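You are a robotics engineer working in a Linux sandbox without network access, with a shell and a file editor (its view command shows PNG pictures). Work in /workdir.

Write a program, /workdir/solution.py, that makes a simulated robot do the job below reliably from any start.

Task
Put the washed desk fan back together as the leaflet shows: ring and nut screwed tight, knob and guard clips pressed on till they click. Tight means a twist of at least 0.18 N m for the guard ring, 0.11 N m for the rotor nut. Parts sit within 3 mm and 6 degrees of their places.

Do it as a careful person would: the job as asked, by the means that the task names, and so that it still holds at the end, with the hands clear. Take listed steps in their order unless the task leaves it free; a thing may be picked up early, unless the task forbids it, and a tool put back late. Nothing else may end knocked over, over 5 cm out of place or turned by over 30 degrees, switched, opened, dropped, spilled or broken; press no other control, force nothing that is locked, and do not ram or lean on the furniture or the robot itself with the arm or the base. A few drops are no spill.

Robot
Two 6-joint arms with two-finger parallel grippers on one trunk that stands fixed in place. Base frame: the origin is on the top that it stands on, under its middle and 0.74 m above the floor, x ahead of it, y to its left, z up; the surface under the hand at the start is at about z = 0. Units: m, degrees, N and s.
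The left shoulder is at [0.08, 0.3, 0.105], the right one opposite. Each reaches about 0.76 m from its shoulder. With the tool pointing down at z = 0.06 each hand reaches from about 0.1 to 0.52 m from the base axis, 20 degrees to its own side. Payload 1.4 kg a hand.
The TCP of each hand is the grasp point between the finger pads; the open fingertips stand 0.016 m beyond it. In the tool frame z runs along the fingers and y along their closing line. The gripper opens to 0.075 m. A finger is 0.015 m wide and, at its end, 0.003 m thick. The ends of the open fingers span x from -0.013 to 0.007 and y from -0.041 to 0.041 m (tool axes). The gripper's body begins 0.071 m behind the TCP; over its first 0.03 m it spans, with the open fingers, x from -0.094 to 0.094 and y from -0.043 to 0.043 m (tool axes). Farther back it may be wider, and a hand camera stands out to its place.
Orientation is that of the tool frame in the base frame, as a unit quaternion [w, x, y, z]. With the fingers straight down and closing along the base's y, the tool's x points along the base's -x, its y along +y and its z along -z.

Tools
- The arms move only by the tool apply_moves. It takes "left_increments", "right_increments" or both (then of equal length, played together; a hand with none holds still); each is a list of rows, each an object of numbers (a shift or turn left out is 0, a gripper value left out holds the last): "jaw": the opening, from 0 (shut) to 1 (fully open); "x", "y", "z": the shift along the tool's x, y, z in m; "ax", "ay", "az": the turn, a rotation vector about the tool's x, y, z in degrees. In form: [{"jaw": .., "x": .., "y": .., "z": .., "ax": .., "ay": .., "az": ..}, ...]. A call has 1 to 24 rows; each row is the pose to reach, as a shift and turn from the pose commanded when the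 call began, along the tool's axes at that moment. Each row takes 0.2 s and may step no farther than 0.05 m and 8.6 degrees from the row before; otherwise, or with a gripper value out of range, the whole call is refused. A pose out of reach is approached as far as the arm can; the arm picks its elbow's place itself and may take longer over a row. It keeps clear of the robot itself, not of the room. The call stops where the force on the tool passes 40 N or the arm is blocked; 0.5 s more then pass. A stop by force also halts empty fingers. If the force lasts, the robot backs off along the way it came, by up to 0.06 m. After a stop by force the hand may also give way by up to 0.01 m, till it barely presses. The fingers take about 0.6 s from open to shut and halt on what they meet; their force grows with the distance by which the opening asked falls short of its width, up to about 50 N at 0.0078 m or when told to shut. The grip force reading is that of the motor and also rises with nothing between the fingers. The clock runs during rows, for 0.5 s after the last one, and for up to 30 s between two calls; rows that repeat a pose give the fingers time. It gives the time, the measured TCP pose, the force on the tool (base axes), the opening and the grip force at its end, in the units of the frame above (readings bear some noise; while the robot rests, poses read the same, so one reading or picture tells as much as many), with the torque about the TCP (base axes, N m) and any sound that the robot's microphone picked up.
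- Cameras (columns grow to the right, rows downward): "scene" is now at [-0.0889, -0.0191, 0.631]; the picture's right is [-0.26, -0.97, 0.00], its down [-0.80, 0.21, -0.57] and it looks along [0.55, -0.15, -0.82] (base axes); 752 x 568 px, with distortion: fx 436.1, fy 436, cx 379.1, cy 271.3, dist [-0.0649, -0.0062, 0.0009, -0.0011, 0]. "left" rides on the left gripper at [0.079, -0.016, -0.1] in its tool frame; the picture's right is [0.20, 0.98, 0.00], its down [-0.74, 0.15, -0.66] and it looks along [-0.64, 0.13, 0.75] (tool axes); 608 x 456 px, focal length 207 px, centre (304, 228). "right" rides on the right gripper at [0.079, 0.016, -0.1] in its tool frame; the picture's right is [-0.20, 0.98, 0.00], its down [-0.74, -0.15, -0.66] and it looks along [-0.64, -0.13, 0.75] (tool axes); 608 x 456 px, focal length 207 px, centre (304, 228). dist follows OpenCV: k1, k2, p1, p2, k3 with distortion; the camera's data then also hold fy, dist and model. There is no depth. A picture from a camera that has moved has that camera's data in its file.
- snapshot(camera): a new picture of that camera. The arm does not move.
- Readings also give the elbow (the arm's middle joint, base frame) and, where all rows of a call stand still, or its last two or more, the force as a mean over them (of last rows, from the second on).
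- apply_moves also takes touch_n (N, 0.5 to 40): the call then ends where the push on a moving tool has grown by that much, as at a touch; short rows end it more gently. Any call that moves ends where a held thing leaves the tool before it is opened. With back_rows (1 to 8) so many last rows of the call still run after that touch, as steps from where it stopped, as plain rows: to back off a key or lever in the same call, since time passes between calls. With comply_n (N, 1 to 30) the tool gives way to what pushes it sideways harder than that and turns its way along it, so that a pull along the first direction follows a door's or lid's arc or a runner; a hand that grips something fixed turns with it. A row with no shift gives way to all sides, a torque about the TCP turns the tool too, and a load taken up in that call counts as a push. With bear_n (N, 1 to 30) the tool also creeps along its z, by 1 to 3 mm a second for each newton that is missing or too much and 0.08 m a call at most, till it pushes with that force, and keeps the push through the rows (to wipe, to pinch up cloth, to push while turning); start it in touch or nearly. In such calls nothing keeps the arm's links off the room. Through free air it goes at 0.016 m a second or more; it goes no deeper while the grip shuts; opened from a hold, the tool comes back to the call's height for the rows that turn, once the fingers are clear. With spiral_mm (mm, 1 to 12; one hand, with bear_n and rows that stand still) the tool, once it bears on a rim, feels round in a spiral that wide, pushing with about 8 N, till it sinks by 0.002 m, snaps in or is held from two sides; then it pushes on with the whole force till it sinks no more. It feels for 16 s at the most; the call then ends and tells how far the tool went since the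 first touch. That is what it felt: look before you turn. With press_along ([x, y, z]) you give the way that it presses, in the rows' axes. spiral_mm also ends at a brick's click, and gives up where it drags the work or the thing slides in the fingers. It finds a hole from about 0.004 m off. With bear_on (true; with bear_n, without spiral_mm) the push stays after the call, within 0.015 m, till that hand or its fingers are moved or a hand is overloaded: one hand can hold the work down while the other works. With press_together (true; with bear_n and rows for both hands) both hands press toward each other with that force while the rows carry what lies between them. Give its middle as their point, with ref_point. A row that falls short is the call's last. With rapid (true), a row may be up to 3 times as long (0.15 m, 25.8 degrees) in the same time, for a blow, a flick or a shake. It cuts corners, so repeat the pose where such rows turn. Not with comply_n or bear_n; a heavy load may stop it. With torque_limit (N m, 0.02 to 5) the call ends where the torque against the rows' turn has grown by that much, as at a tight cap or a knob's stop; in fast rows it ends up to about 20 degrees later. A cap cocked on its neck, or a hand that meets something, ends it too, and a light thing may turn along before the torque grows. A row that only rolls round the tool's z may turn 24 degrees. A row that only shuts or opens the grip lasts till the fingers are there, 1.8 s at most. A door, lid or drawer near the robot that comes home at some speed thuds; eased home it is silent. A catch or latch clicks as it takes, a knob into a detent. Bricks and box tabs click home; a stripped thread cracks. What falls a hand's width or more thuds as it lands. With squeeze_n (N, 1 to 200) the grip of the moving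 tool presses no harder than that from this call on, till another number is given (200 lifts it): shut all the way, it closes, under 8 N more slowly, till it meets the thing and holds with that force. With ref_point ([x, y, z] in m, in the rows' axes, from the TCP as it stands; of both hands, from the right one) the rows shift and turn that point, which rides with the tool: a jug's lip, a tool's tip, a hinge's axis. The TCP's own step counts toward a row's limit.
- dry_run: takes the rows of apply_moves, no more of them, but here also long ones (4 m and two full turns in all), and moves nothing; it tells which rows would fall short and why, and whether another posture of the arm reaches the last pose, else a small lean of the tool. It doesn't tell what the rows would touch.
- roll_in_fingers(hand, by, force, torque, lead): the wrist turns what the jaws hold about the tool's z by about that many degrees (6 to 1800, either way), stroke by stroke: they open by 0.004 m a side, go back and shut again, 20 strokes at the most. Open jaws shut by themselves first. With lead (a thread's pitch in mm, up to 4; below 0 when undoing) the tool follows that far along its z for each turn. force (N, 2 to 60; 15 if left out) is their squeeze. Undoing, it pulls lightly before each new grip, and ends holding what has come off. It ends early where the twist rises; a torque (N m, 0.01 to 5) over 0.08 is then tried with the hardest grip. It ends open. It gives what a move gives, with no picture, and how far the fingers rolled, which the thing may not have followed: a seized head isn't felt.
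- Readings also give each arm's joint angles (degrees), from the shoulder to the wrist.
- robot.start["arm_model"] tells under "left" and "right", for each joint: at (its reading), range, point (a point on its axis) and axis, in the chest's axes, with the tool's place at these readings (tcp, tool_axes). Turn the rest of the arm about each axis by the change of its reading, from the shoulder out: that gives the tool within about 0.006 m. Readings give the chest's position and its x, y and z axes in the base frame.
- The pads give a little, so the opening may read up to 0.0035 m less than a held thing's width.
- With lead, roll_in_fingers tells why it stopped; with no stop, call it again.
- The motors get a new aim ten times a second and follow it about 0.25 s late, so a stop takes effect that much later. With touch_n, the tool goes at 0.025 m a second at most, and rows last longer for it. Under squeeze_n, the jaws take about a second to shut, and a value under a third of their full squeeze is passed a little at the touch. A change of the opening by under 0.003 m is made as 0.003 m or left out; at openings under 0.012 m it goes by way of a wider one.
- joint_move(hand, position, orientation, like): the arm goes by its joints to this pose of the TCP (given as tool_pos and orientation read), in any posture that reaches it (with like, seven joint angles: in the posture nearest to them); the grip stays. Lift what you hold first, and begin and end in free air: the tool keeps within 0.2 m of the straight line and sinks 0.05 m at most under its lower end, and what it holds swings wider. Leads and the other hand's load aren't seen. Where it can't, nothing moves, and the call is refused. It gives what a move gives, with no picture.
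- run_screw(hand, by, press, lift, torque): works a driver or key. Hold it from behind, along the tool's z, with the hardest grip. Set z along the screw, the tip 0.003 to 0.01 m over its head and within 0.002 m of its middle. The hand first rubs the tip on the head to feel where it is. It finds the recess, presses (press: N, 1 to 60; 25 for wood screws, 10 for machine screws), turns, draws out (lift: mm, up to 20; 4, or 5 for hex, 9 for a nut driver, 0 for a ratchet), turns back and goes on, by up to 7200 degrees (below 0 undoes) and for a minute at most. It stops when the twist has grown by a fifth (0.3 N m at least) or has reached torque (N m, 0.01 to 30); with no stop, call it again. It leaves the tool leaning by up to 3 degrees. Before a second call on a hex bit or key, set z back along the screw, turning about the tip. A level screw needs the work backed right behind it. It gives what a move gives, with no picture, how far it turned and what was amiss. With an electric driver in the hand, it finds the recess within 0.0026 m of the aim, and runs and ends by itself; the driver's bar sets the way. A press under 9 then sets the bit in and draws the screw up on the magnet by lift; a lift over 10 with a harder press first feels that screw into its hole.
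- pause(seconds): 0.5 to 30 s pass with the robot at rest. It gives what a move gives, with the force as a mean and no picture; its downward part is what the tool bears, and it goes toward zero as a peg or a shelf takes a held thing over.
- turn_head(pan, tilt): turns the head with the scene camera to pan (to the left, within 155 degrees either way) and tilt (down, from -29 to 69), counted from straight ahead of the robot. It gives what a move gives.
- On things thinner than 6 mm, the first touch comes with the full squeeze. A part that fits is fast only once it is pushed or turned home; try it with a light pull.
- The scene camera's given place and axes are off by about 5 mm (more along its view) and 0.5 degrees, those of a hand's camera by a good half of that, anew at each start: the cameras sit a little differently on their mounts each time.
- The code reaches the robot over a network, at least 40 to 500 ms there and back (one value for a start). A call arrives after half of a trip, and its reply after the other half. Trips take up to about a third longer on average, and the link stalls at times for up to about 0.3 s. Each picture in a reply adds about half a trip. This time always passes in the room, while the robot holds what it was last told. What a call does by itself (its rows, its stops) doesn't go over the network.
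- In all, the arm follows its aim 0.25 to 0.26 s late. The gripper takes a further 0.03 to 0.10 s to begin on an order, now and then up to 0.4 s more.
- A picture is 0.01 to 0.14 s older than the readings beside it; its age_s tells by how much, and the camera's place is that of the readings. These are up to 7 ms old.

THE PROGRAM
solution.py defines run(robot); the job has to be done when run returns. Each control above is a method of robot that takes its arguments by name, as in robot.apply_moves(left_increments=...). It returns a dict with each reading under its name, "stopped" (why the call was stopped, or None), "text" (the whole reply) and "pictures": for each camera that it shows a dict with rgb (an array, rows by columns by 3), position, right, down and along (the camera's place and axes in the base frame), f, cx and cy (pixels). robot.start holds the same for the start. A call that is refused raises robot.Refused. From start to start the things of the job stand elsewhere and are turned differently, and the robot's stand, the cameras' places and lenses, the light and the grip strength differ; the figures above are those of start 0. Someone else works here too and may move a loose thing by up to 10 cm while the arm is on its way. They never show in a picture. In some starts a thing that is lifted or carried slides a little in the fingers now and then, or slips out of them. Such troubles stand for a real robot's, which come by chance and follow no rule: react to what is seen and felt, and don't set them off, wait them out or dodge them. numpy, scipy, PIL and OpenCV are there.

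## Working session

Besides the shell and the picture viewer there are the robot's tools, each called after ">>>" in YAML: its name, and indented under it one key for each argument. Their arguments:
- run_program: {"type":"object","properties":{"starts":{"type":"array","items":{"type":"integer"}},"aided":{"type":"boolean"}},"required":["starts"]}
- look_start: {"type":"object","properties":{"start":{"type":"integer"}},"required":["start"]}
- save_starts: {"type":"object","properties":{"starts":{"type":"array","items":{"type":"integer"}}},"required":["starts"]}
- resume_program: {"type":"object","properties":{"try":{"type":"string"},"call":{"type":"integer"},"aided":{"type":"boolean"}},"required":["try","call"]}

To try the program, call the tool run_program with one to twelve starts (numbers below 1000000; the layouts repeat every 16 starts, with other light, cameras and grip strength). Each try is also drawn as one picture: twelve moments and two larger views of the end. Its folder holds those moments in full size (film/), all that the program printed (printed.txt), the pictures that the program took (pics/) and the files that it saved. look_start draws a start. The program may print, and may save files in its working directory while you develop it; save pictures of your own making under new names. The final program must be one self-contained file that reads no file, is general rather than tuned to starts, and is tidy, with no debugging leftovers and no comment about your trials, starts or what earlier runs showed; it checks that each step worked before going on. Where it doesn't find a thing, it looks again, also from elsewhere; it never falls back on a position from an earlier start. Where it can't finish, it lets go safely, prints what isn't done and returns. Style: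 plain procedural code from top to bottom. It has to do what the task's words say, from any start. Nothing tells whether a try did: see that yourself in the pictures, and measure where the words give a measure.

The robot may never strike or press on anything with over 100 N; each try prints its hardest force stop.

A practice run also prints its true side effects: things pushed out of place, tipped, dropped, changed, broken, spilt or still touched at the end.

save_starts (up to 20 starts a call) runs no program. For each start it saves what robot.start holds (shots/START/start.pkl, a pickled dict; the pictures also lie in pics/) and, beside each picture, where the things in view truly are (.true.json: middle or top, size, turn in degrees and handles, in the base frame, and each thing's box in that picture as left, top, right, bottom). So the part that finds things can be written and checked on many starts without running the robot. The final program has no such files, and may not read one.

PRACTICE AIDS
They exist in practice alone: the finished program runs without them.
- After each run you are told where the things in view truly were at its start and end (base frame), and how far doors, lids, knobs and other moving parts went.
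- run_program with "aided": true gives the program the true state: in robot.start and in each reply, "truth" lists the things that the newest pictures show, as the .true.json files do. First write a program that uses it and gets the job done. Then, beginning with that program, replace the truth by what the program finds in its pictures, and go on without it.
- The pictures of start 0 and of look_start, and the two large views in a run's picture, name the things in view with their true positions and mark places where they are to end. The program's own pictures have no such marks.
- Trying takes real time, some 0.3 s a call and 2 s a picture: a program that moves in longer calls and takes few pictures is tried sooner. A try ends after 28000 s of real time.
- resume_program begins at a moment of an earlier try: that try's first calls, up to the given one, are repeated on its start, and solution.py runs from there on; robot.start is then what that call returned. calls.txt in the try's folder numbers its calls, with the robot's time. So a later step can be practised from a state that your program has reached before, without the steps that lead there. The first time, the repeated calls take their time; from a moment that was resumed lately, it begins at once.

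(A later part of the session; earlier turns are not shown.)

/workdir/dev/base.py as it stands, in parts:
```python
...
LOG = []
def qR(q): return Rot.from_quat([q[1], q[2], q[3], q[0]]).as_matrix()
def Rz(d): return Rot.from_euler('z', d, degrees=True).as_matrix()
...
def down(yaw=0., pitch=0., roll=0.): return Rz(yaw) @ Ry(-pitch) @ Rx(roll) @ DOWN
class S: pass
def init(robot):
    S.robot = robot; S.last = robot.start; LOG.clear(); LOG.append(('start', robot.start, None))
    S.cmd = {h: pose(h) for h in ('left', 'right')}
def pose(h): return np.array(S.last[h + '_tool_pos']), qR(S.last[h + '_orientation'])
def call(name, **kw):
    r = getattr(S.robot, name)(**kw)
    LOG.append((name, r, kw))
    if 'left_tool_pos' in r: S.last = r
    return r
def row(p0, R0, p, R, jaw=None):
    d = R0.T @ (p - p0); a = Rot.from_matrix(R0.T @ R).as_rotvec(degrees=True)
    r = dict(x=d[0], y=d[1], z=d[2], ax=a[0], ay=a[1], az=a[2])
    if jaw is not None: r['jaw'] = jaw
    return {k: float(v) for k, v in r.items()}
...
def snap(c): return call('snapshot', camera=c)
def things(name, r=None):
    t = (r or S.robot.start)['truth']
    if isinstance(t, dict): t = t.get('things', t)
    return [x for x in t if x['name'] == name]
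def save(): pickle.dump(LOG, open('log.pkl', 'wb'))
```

View /workdir/runs/003_start3/film.png

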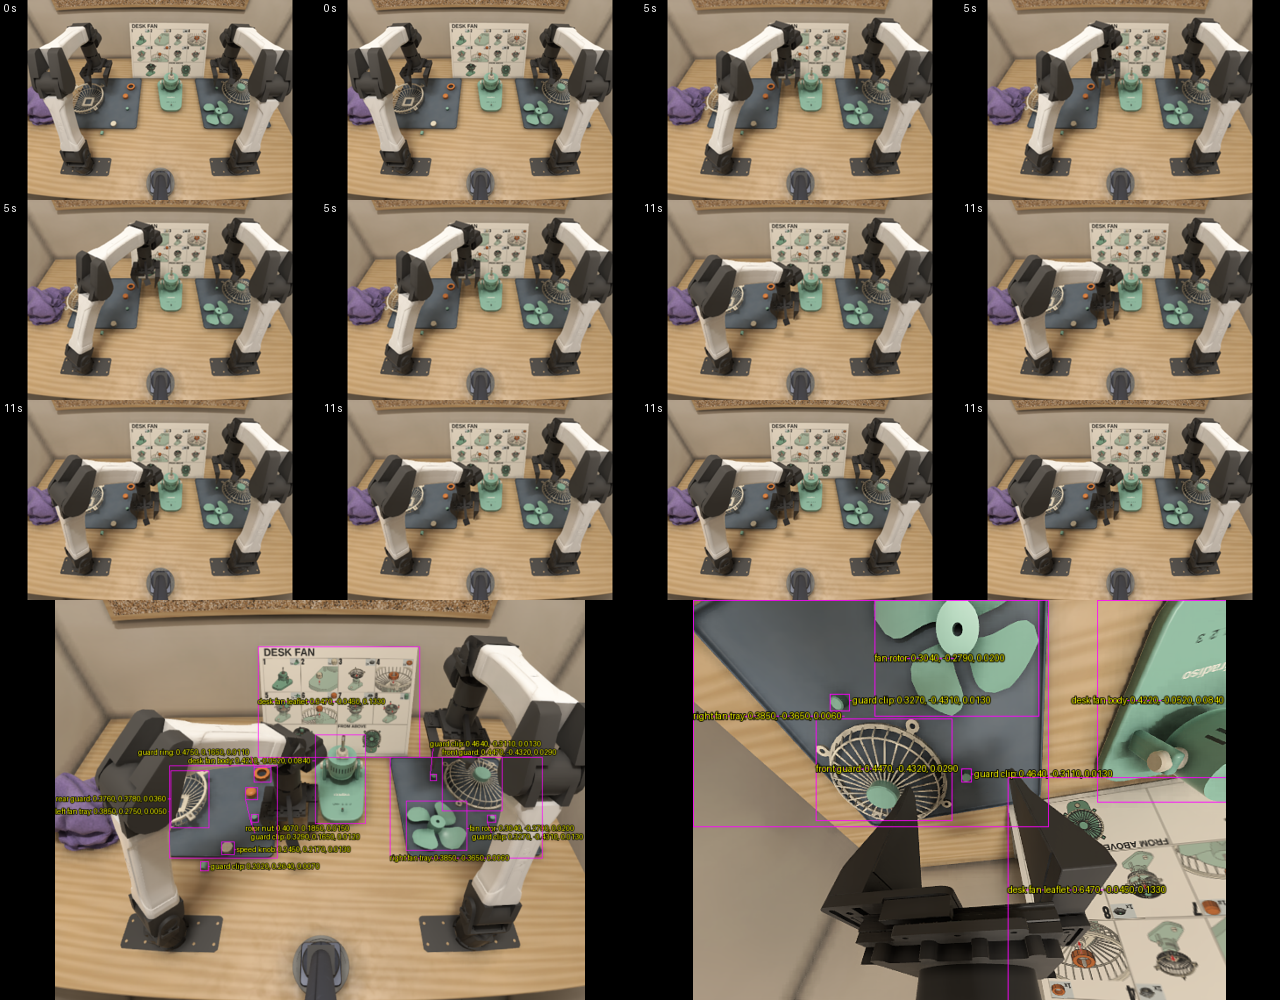

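```bash
cd /workdir && cat > dev/kin.py <<'EOF'
import numpy as np, math
from scipy.spatial.transform import Rotation as Rot
def rod(v):
    t = math.sqrt(v[0]*v[0]+v[1]*v[1]+v[2]*v[2])
    K = np.array([[0,-v[2],v[1]],[v[2],0,-v[0]],[-v[1],v[0],0]])
    if t < 1e-9: return np.eye(3)+K
    return np.eye(3)+math.sin(t)/t*K+(1-math.cos(t))/t/t*K@K
J = [0,1,3,4,5,6]
class Kin:
    def __init__(s, m, chest=(0,0,0.105)):
        s.at = np.array(m['at'])[J]; s.rng = np.array(m['range'])[J]
        s.pt = np.array(m['point'])[J]+chest; a = np.array(m['axis'])[J]; s.ax = a/np.linalg.norm(a,axis=1)[:,None]
        s.tcp = np.array(m['tcp'])+chest
        u,_,vt = np.linalg.svd(np.array(m['tool_axes']).T); s.R0 = u@vt
    def fk(s, q, full=False):
        R = np.eye(3); t = np.zeros(3); P=[]; A=[]
        for i in range(6):
            P.append(R@s.pt[i]+t); A.append(R@s.ax[i])
            r = rod(s.ax[i]*math.radians(q[i]-s.at[i]))
            t = t+R@(s.pt[i]-r@s.pt[i]); R = R@r
        p = R@s.tcp+t
        if full: return p, R@s.R0, np.array(P), np.array(A)
        return p, R@s.R0
    def jac(s,q):
        p,R,P,A = s.fk(q,True)
        return p,R,np.vstack([np.cross(A,p-P).T, A.T])
    def ik(s, p, R, q0=None):
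        q = np.array(s.at if q0 is None else q0, float)
        for it in range(40):
            p1,R1,Jm = s.jac(q)
            e = np.r_[p-p1, Rot.from_matrix(R@R1.T).as_rotvec()]
            if np.abs(e).max()<1e-5: break
            d = np.linalg.solve(Jm.T@Jm+1e-5*np.eye(6), Jm.T@e)
            d *= min(1, 0.4/np.abs(d).max())
            q += np.degrees(d)
        else: return q, -99.
        return q, float(np.minimum(q-s.rng[:,0], s.rng[:,1]-q).min())
EOF
python3 - <<'EOF'
import sys; sys.path.insert(0,'dev')
import pickle, numpy as np
from kin import *; from base import *
np.set_printoptions(precision=4,suppress=True,linewidth=150)
L=pickle.load(open('runs/003_start3/log.pkl','rb'))
K={h:Kin(L[0][1]['arm_model'][h]) for h in ('left','right')}
for n,r,kw in L:
    if 'left_tool_pos' in r:
        q=np.array(r['left_joint angles'])[J]; p,R=K['left'].fk(q)
        print(n,q,p,p-r['left_tool_pos'],Rot.from_matrix(R.T@qR(r['left_orientation'])).as_rotvec(degrees=True))
for s in (0,1,5):
    m=pickle.load(open(f'shots/{s}/start.pkl','rb'))['arm_model']
    for h in m:
        k=Kin(m[h]); p,R,P,A=k.fk([0,0,0,0,90,0],True); print(s,h,p,'\n',P.ravel(),'\n',A.ravel(),R.ravel())
k=K['left']
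for r in (0.2,0.25,0.3,0.35,0.4,0.45,0.5,0.55,0.6):
    out=[]
    for z in (0.02,0.05,0.1,0.13,0.16,0.19,0.22,0.25,0.3):
        for t in range(-30,90):
            q,m=k.ik(np.array([0.06+r,0.3,z]),down(0,t))
            if m>3: break
        out.append(t)
    print(r,out)
EOF
python3 -c "
from PIL import Image
import pickle
d=pickle.load(open('/workdir/shots/13/start.pkl','rb'))
a=Image.fromarray(d['pictures']['scene']['rgb']).crop((520,110,700,320)).resize((900,1050),Image.LANCZOS)
a.save('/workdir/v/grip.png')"
```

```text
start [ 0.5 25.3 75.1 80.1 89.6  0.5] [0.3985 0.2955 0.1186] [-0.     -0.0002  0.0003] [-0.0564  0.0723 -0.0076]
apply_moves [ 0.5 23.3 70.1 87.5 89.6  0.5] [0.3847 0.2956 0.1533] [-0.0003  0.     -0.0001] [ 0.0616 -0.0985 -0.0048]
apply_moves [ 0.5 23.3 70.1 87.5 89.6  0.5] [0.3847 0.2956 0.1533] [-0.0003  0.     -0.0001] [ 0.0616 -0.0985 -0.0048]
apply_moves [33.2 36.3 55.4 86.8 89.2 33. ] [0.3739 0.0631 0.1296] [ 0.0002 -0.0003  0.0002] [-0.1188  0.0195  0.125 ]
apply_moves [32.9 38.  53.4 86.7 89.4 32.9] [0.3818 0.0612 0.1259] [ 0.0004  0.0002 -0.0001] [-0.0518  0.0088 -0.0184]
apply_moves [31.  44.6 46.5 86.1 89.4 31. ] [0.4121 0.0599 0.1067] [ 0.0001 -0.0003  0.0003] [-0.0166  0.0267 -0.1384]
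apply_moves [42.3 16.  86.3 77.7 89.3 42.3] [0.2697 0.0663 0.1253] [-0.0002 -0.0001 -0.0002] [-0.0647 -0.0136 -0.009 ]
apply_moves [ 42.7  18.8 105.7  53.5  89.4  42.7] [0.2715 0.0618 0.0246] [ 0.      0.0002 -0.0003] [ 0.0305 -0.084  -0.0184]
pause [ 42.7  18.8 105.7  53.5  89.4  42.7] [0.2715 0.0618 0.0246] [ 0.0001 -0.0001 -0.0002] [ 0.0305 -0.084  -0.0184]
0 left [0.0639 0.3    0.8544] 
 [ 0.06    0.3     0.0641  0.08    0.3     0.105   0.0799  0.3     0.3691  0.0199  0.2999  0.6141 -0.0196  0.3     0.6881  0.0199  0.3     0.7234] 
 [ 0.      0.     -1.     -0.0001  1.      0.     -0.0001  1.     -0.     -0.0001  1.      0.     -1.     -0.0001 -0.0001  0.0001  0.     -1.    ] [ 1.     -0.0001 -0.0001  0.0001  1.     -0.      0.0001  0.      1.    ]
0 right [ 0.0641 -0.3001  0.8543] 
 [ 0.06   -0.3     0.0641  0.08   -0.3     0.105   0.08   -0.3     0.3691  0.0201 -0.3     0.6141 -0.0194 -0.3     0.6881  0.0201 -0.3     0.7233] 
 [ 0.      0.      1.      0.0001  1.      0.      0.0001  1.      0.      0.0001  1.      0.      1.     -0.0001 -0.      0.     -0.      1.    ] [ 1.      0.0001 -0.     -0.0001  1.     -0.      0.      0.      1.    ]
1 left [0.064  0.3    0.8543] 
 [ 0.06    0.3     0.0641  0.08    0.3     0.105   0.08    0.3     0.369   0.0199  0.3     0.614  -0.0196  0.3     0.688   0.02    0.3     0.7233] 
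 [ 0.  0. -1. -0.  1.  0. -0.  1. -0. -0.  1. -0. -1. -0. -0. -0.  0. -1.] [ 1. -0.  0.  0.  1. -0. -0.  0.  1.]
1 right [ 0.0639 -0.3     0.8543] 
 [ 0.06   -0.3     0.0641  0.08   -0.3     0.105   0.0799 -0.3     0.369   0.0199 -0.2999  0.614  -0.0196 -0.3     0.688   0.0199 -0.3     0.7234] 
 [ 0.      0.      1.      0.0001  1.      0.      0.0001  1.     -0.      0.0001  1.     -0.      1.     -0.0001  0.0001 -0.     -0.0001  1.    ] [ 1.      0.0001 -0.     -0.0001  1.     -0.0001  0.      0.0001  1.    ]
5 left [0.0641 0.3001 0.8544] 
 [ 0.06    0.3     0.0641  0.08    0.3     0.105   0.08    0.3     0.3691  0.0201  0.3     0.6141 -0.0194  0.3     0.6881  0.0202  0.3     0.7234] 
 [ 0.      0.     -1.      0.0001  1.      0.      0.0001  1.     -0.      0.0001  1.      0.     -1.      0.0002 -0.     -0.      0.0001 -1.    ] [ 1.      0.0001  0.     -0.0001  1.     -0.     -0.      0.      1.    ]
5 right [ 0.064  -0.3     0.8544] 
 [ 0.06   -0.3     0.0641  0.08   -0.3     0.105   0.0799 -0.3     0.369   0.0199 -0.3     0.6141 -0.0196 -0.3     0.6881  0.0199 -0.3     0.7234] 
 [ 0.      0.      1.     -0.      1.      0.     -0.      1.      0.     -0.      1.     -0.      1.      0.     -0.     -0.     -0.0001  1.    ] [ 1.  0. -0. -0.  1. -0.  0.  0.  1.]
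0.2 [-30, -30, -20, -11, -1, 8, 16, 24, 35]
0.25 [-30, -28, -16, -9, -1, 7, 14, 21, 32]
0.3 [-26, -21, -11, -5, 1, 8, 14, 21, 31]
0.35 [-18, -14, -6, -1, 5, 11, 16, 22, 32]
0.4 [-10, -7, 0, 5, 10, 15, 20, 26, 35]
0.45 [-2, 1, 7, 12, 16, 21, 26, 31, 40]
0.5 [8, 11, 16, 20, 24, 28, 33, 38, 47]
0.55 [20, 22, 27, 30, 34, 38, 42, 47, 55]
0.6 [31, 33, 38, 41, 44, 48, 52, 56, 64]
```

View /workdir/v/grip.png

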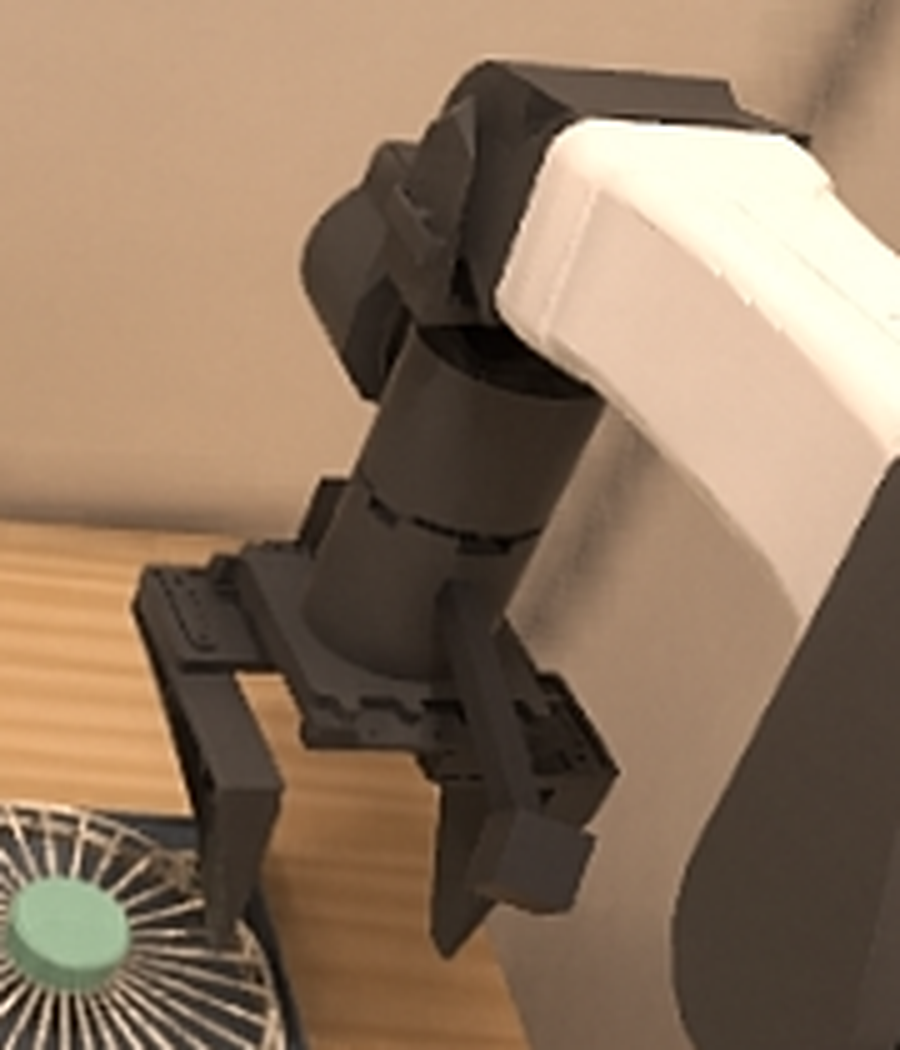

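```bash
cd /workdir && cat >> dev/base.py <<'EOF'
from kin import Kin, J, rod
BASE = {'left': np.array([0.06, 0.3, 0]), 'right': np.array([0.06, -0.3, 0])}
CAM = {'left': np.array([0.079, -0.016, -0.1]), 'right': np.array([0.079, 0.016, -0.1])}
def kin(h):
    if not hasattr(S, 'K'): S.K = {}
    if h not in S.K: S.K[h] = Kin(ARM[h])
    return S.K[h]
ARM = pickle.load(open('/workdir/shots/3/start.pkl', 'rb'))['arm_model']
def joints(h): return np.array(S.last[h + '_joint angles'])[J]
def azim(h, p): d = np.array(p) - BASE[h]; return math.degrees(math.atan2(d[1], d[0]))
def play(h, way, jaw=None, **kw):
    while way:
        part, way = way[:24], way[24:]
        a, A = S.cmd[h]
        r = call('apply_moves', **{h + '_increments': [row(a, A, q, Q, jaw) for q, Q in part]}, **kw)
        S.cmd[h] = part[-1]
        if 'out of reach' in r['text']: print('SHORT', [l for l in r['text'].split('\n') if 'reach' in l])
        if r['stopped']:
            print('STOPPED', r['stopped']); S.cmd[h] = pose(h); break
    return r
def jmove(h, p, R, jaw=None, hold=1):
    k = kin(h); q0, _ = k.ik(*S.cmd[h], joints(h)); q1, m = k.ik(np.array(p, float), R, q0)
    if m < 1: print('UNREACHABLE', h, p, q1); return None
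    n = 2
    while True:
        way = [k.fk(q0 + (q1 - q0) * i / n) for i in range(n + 1)]
        if all(np.linalg.norm(a[0] - b[0]) < 0.035 and Rot.from_matrix(a[1].T @ b[1]).magnitude() < 0.125 for a, b in zip(way, way[1:])): break
        n += 1
    return play(h, way[1:] + [way[-1]] * hold, jaw)
def view(h, target, dist, tilt, yaw=0, off=15):
    R = down(azim(h, target) + yaw, tilt)
    d = R @ np.array([-math.sin(math.radians(off)), 0, math.cos(math.radians(off))])
    return np.array(target) - dist * d - R @ CAM[h], R
def up(h, az=None, r=0.3, z=0.28):
    if az is None: az = azim(h, S.cmd[h][0])
    return jmove(h, BASE[h] + Rz(az) @ [r, 0, z], down(az, 35))
def look(h, target, dist, tilt, yaw=0, off=15, tag=''):
    p, R = view(h, target, dist, tilt, yaw, off)
    if jmove(h, p, R) is not None:
        snap(h); print(len(LOG) - 1, 'look', h, tag, np.round(p, 3))
EOF
cat > solution.py <<'EOF'
import sys
sys.path.insert(0, '/workdir/dev')
from base import *
def run(robot):
    init(robot)
    for h in ('left','right'): up(h)
    top = [0.455, -0.052, 0.145]
    for h in ('right','left'):
        up(h, azim(h, top))
        look(h, top, 0.2, 40, tag='body')
        look(h, top, 0.09, 45, tag='top')
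        look(h, top, 0.07, 55, tag='top')
        look(h, top, 0.07, 55, 40, tag='top')
        look(h, top, 0.07, 55, -40, tag='top')
        look(h, top, 0.08, 75, 0, tag='top')
        up(h, r=0.2)
        ks = [0.345, -0.052, 0.03]
        look(h, ks, 0.16, 25, tag='ks')
        look(h, ks, 0.075, 40, off=5, tag='ks')
        up(h, r=0.2)
        if h == 'right':
            up(h, 30)
            look(h, [0.63, -0.14, 0.17], 0.16, 75, tag='leaflet')
            up(h)
            for n, d in (('fan rotor', 0.16), ('fan rotor', 0.09), ('front guard', 0.2), ('front guard', 0.12)):
                look(h, things(n)[0]['centre'], d, 25 if d > 0.1 else 35, off=10, tag=n)
            up(h, -30)
        else:
            up(h, -30)
            look(h, [0.63, 0.04, 0.17], 0.16, 75, tag='leaflet')
            up(h)
            for n, d in (('rear guard', 0.2), ('rear guard', 0.14), ('speed knob', 0.07), ('guard ring', 0.07), ('rotor nut', 0.07)):
                look(h, things(n)[0]['centre'], d, 25 if d > 0.1 else 40, off=5, tag=n); up(h, z=0.22)
            for c in things('guard clip')[:2]:
                look(h, c['centre'], 0.06, 40, off=0, tag='clip'); up(h, z=0.22)
            up(h, 30)
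    snap('scene')
    save()
EOF
```

```text
(no output)
```

>>> run_program:
  starts: [3]
  aided: true

```text
start 3: the program ran to its end; ended at 118 s after 80 calls; force stops 0; side effects: none; picture: runs/004_start3/film.png
truly, at the start (base frame, m): desk fan body middle [0.422, -0.052, 0.084], turned -90.0 degrees; rear guard middle [0.376, 0.378, 0.036], turned -179.0 degrees; fan rotor middle [0.304, -0.279, 0.02], turned -55.0 degrees; front guard middle [0.447, -0.432, 0.029], turned -90.0 degrees; speed knob middle [0.245, 0.217, 0.013], turned -8.0 degrees; guard ring middle [0.475, 0.165, 0.011], turned -90.0 degrees; rotor nut middle [0.407, 0.185, 0.015], turned -52.0 degrees; guard clip middle [0.202, 0.264, 0.007], turned 85.0 degrees; guard clip middle [0.329, 0.165, 0.013], turned 155.0 degrees; guard clip middle [0.464, -0.311, 0.013], turned 121.0 degrees; guard clip middle [0.327, -0.431, 0.013], turned -129.0 degrees; left fan tray middle [0.385, 0.275, 0.006], turned -90.0 degrees; right fan tray middle [0.385, -0.365, 0.006], turned -90.0 degrees; daisy t-shirt middle [0.332, 0.587, 0.044], its own corners (two of the hem, then the upper outer ends) [[0.34, 0.493, 0.003], [0.314, 0.597, 0.002], [0.461, 0.506, 0.012], [0.273, 0.518, 0.001]], the middle of its top edge [0.364, 0.697, 0.005], 12% lying open; desk fan leaflet middle [0.647, -0.045, 0.133], turned -90.0 degrees
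truly, at the end (base frame, m): desk fan body middle [0.435, -0.046, 0.084], turned -89.0 degrees; rear guard middle [0.377, 0.379, 0.036], turned 165.0 degrees; fan rotor middle [0.304, -0.279, 0.02], turned -55.0 degrees; front guard middle [0.447, -0.432, 0.029], turned -90.0 degrees; speed knob middle [0.245, 0.217, 0.013], turned -8.0 degrees; guard ring middle [0.475, 0.165, 0.011], turned -90.0 degrees; rotor nut middle [0.407, 0.185, 0.015], turned -52.0 degrees; guard clip middle [0.202, 0.264, 0.007], turned 85.0 degrees; guard clip middle [0.329, 0.165, 0.013], turned 155.0 degrees; guard clip middle [0.464, -0.311, 0.013], turned 121.0 degrees; guard clip middle [0.327, -0.431, 0.013], turned -129.0 degrees; daisy t-shirt middle [0.332, 0.587, 0.044], its own corners (two of the hem, then the upper outer ends) [[0.34, 0.493, 0.003], [0.314, 0.597, 0.002], [0.461, 0.506, 0.012], [0.273, 0.518, 0.001]], the middle of its top edge [0.364, 0.697, 0.005], 12% lying open; right fan tray middle [0.385, -0.365, 0.006], turned -90.0 degrees; left fan tray middle [0.385, 0.275, 0.006], turned -90.0 degrees
5 look right body [ 0.43  -0.086  0.234]
7 look right top [ 0.505 -0.04   0.175]
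9 look right top [ 0.516 -0.033  0.176]
11 look right top [0.489 0.002 0.176]
13 look right top [ 0.514 -0.076  0.176]
15 look right top [ 0.495 -0.046  0.195]
18 look right ks [ 0.364 -0.057  0.095]
20 look right ks [ 0.41  -0.017  0.057]
24 look right leaflet [ 0.593 -0.167  0.22 ]
27 look right fan rotor [ 0.327 -0.293  0.094]
29 look right fan rotor [ 0.364 -0.29   0.047]
31 look right front guard [ 0.441 -0.447  0.136]
33 look right front guard [ 0.484 -0.462  0.07 ]
37 look left body [ 0.437 -0.014  0.234]
39 look left top [ 0.502 -0.072  0.175]
41 look left top [ 0.512 -0.081  0.176]
43 look left top [ 0.517 -0.038  0.176]
45 look left top [ 0.48  -0.11   0.176]
47 look left top [ 0.493 -0.065  0.195]
50 look left ks [ 0.364 -0.05   0.095]
52 look left ks [ 0.403 -0.098  0.057]
56 look left leaflet [0.598 0.072 0.22 ]
59 look left rear guard [0.386 0.397 0.152]
62 look left rear guard [0.415 0.404 0.1  ]
65 look left speed knob [0.32  0.201 0.037]
68 look left guard ring [0.552 0.157 0.035]
71 look left rotor nut [0.484 0.176 0.039]
74 look left clip [0.29  0.258 0.027]
77 look left clip [0.413 0.141 0.033]
```

```bash
cd /workdir && cat > dev/mont.py <<'EOF'
import sys, pickle, numpy as np, cv2
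from PIL import Image
def load(run): return pickle.load(open(f'/workdir/runs/{run}/log.pkl','rb'))
def pic(L,i):
    p=L[i][1]['pictures']; return list(p.values())[0]
def mont(ims, cols, out):
    h=max(i.shape[0] for i in ims); w=max(i.shape[1] for i in ims)
    rows=(len(ims)+cols-1)//cols
    A=np.zeros((rows*h,cols*w,3),np.uint8)
    for k,i in enumerate(ims): A[k//cols*h:k//cols*h+i.shape[0],k%cols*w:k%cols*w+i.shape[1]]=i
    Image.fromarray(A).save('/workdir/v/'+out+'.png')
def lab(im,t):
    im=np.ascontiguousarray(im); cv2.putText(im,str(t),(4,16),0,0.55,(255,255,0),2); return im
def crop(im,cx,cy,w,h,s):
    M=np.array([[s,0,-(cx-w/2+.5)*s+s-.5],[0,s,-(cy-h/2+.5)*s+s-.5]],float)
    return cv2.warpAffine(im,M,(int(w*s),int(h*s)),flags=cv2.INTER_CUBIC)
if __name__=='__main__':
    L=load(sys.argv[1]); idx=[int(a) for a in sys.argv[4:]]
    mont([lab(pic(L,i)['rgb'][::-1,::-1] if pic(L,i)['rgb'].shape[0]<500 else pic(L,i)['rgb'].copy(),i) for i in idx],int(sys.argv[3]),sys.argv[2])
EOF
python3 dev/mont.py 004_start3 a 3 5 7 9 11 13 15 18 20 24; python3 dev/mont.py 004_start3 b 3 27 29 31 33 56 59 62 65 68
```

```text
(no output)
```

View /workdir/v/a.png

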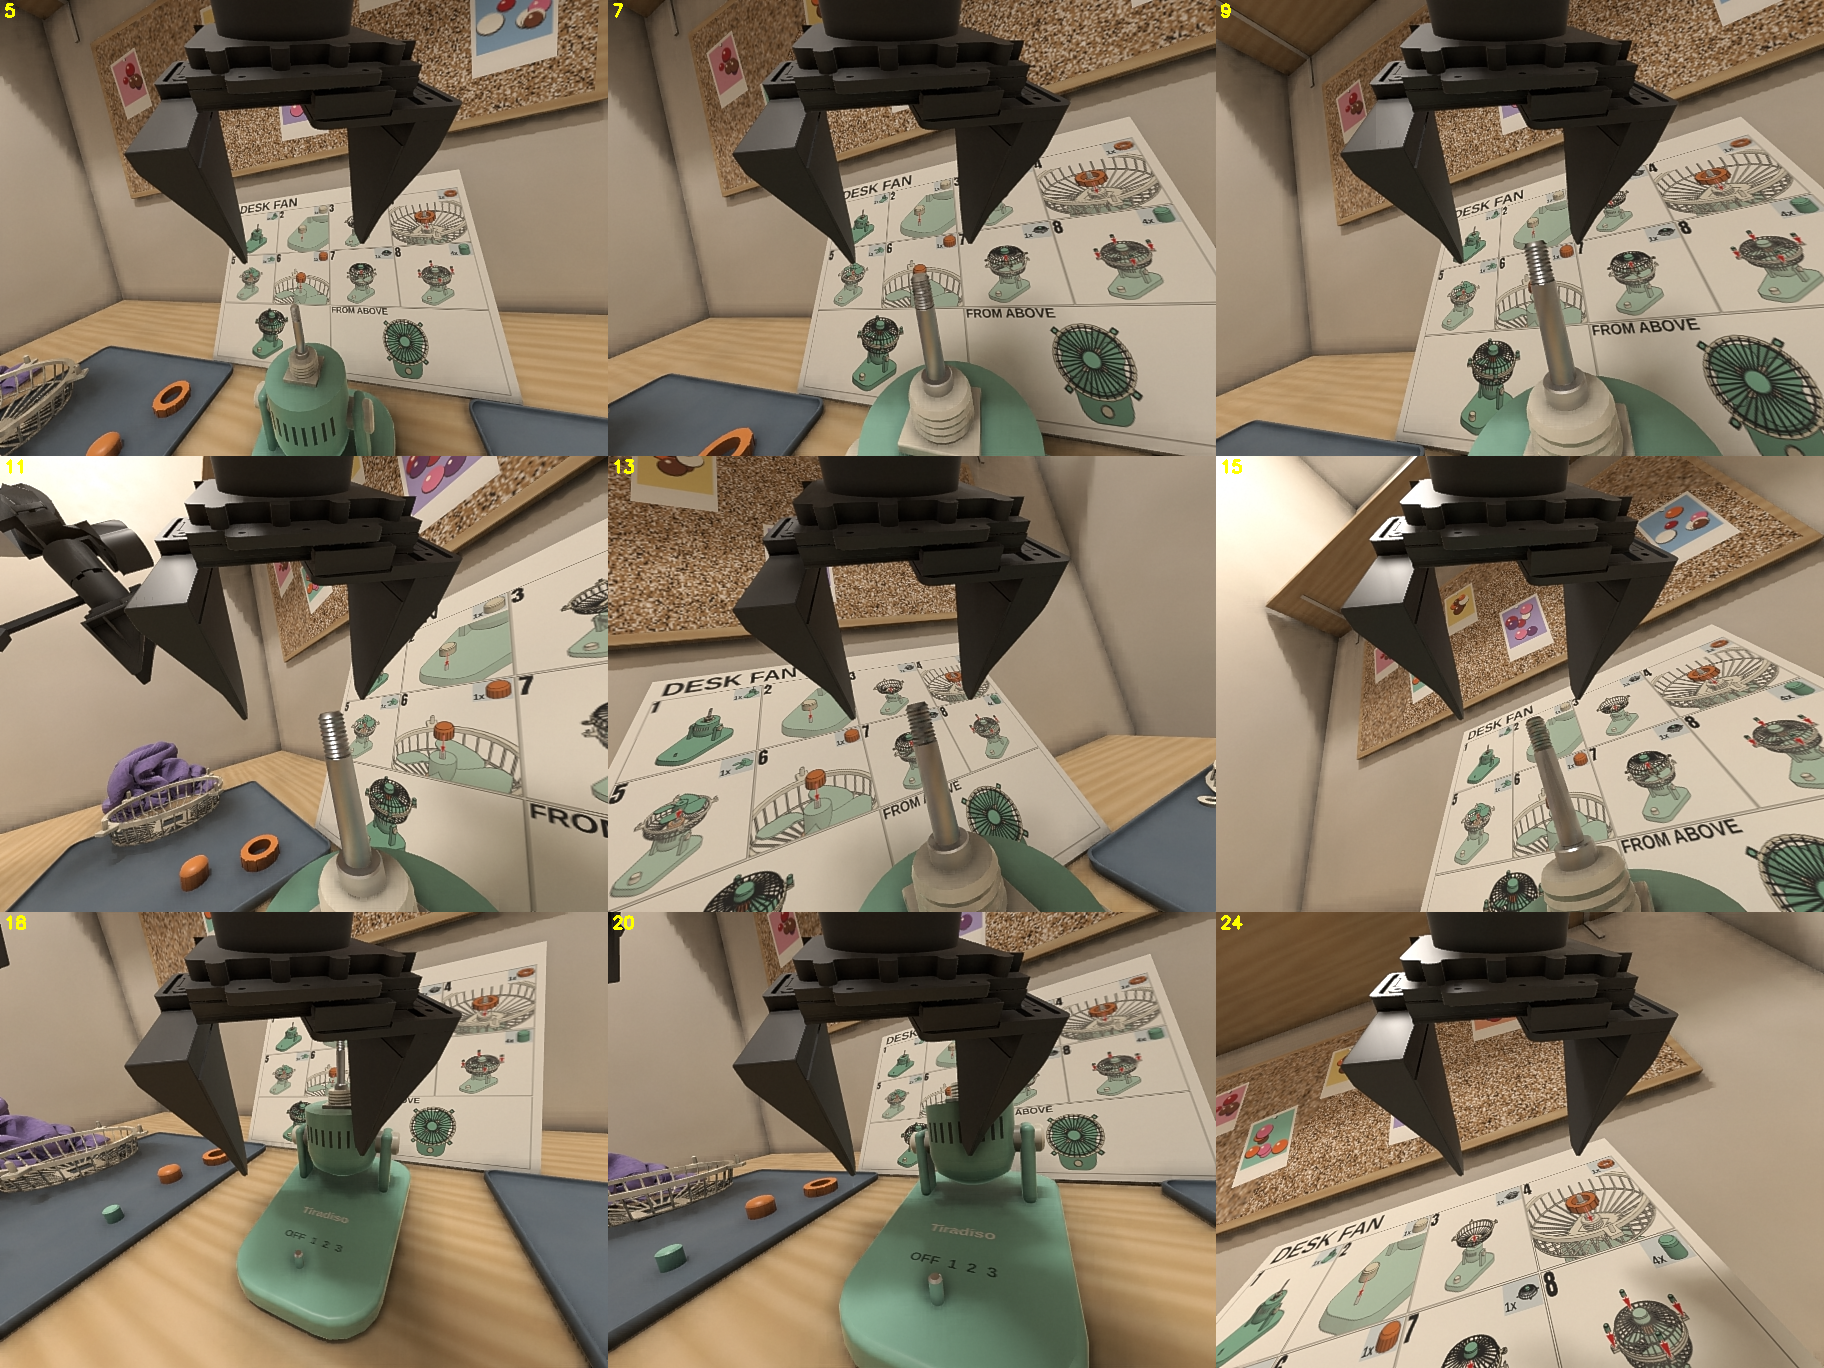

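View /workdir/v/b.png

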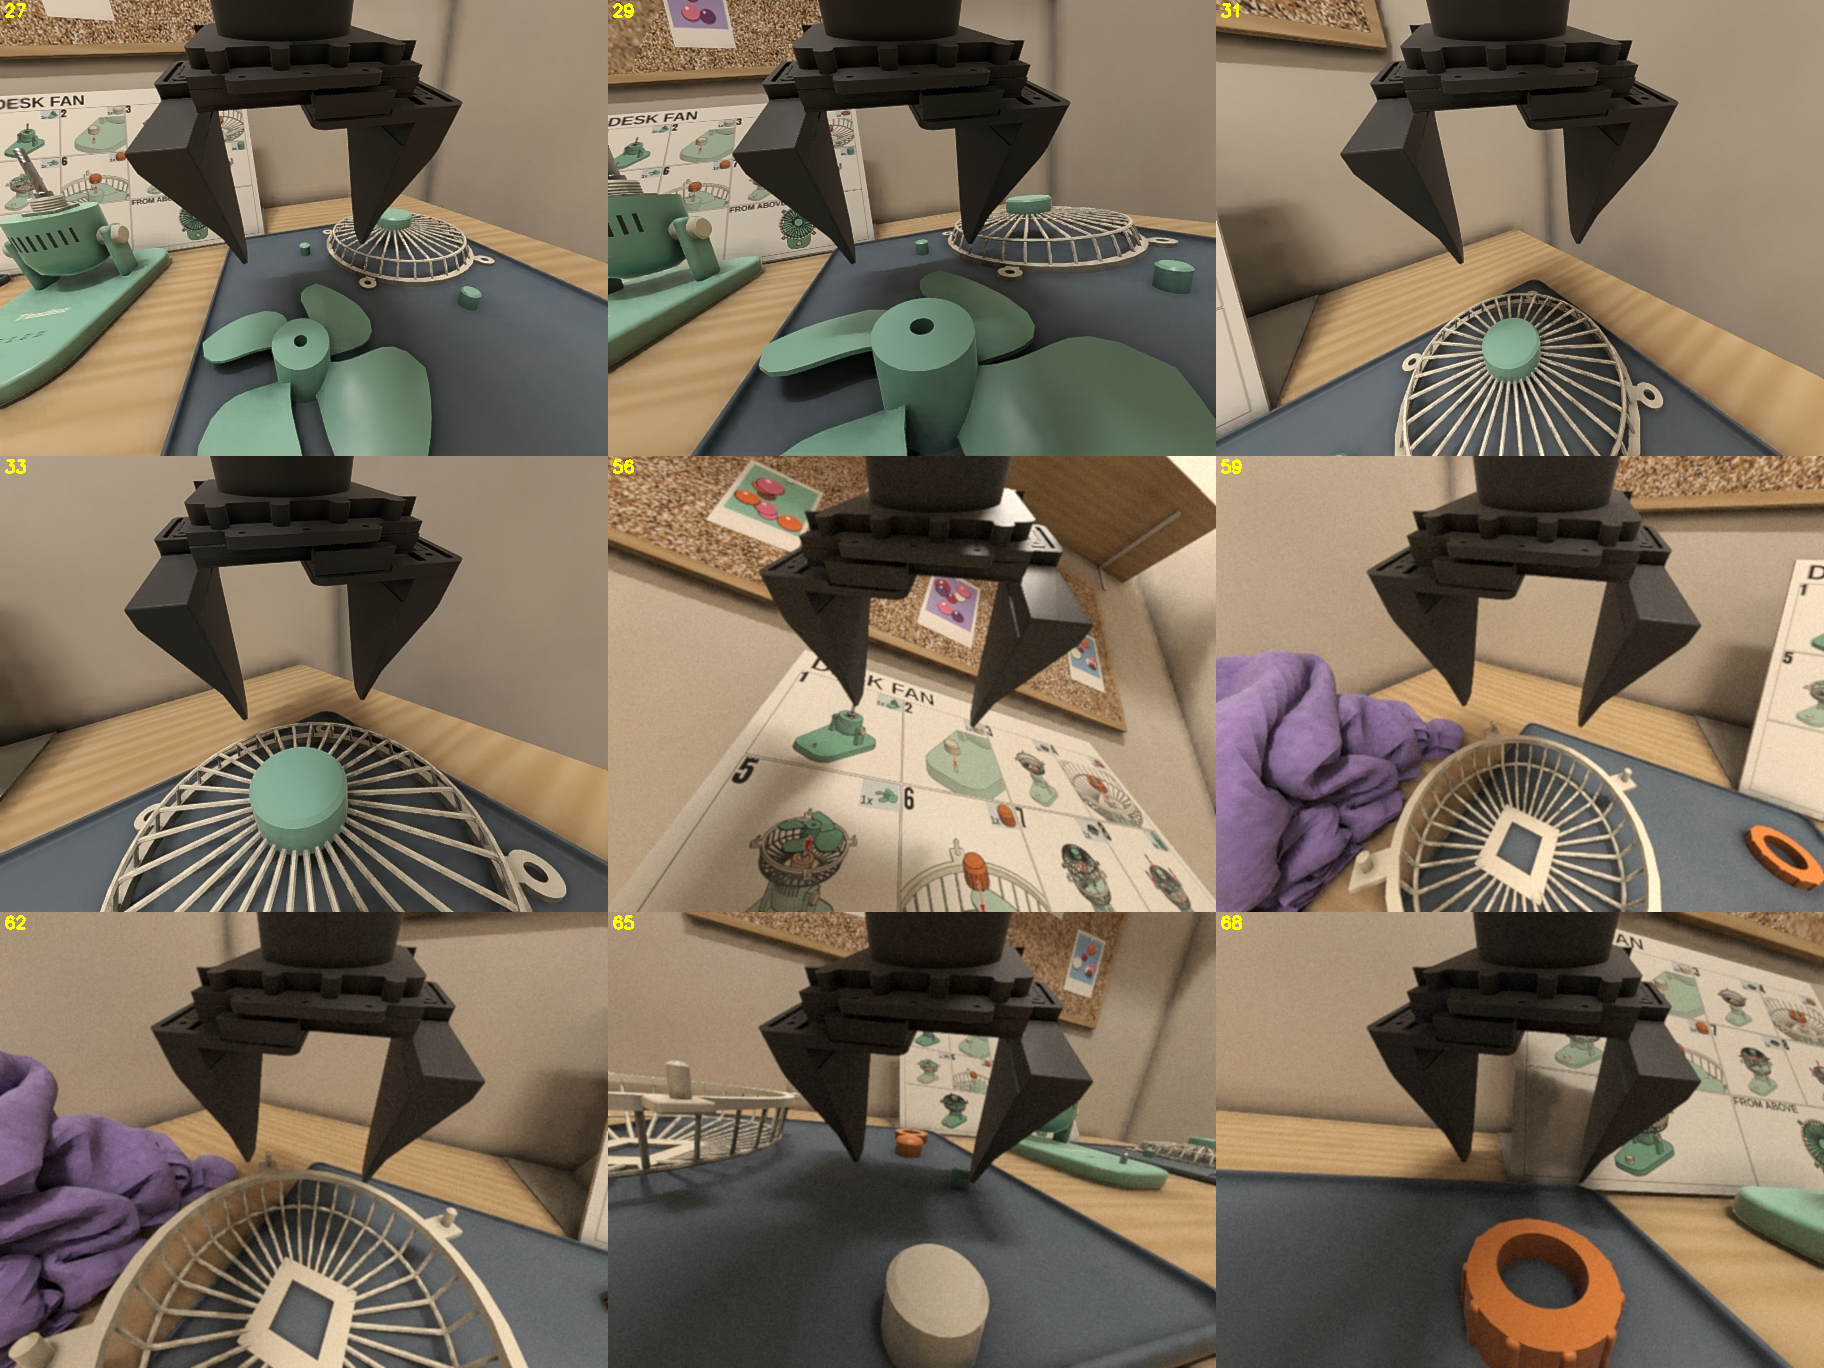

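```bash
cd /workdir && python3 - <<'EOF'
import sys; sys.path.insert(0,'dev')
from mont import *
L=load('004_start3')
f=lambda i: np.ascontiguousarray(pic(L,i)['rgb'][::-1,::-1])
mont([lab(crop(f(20),330,375,75,75,6),20),lab(crop(f(9),340,350,210,210,450/210),9),lab(crop(f(11),345,355,210,210,450/210),11),lab(crop(f(74),320,390,150,150,3),74),lab(crop(f(77),320,390,150,150,3),77),lab(crop(f(71),320,380,150,150,3),71),
 lab(crop(f(5),300,360,112,112,4),5),lab(crop(f(65),70,180,112,112,4),65),lab(crop(f(24),420,400,150,150,3),24),lab(crop(f(24),140,380,150,150,3),24),lab(crop(f(24),370,300,150,150,3),24),lab(crop(f(9),545,370,150,150,3),9)],4,'a')
EOF
```

```text
(no output)
```

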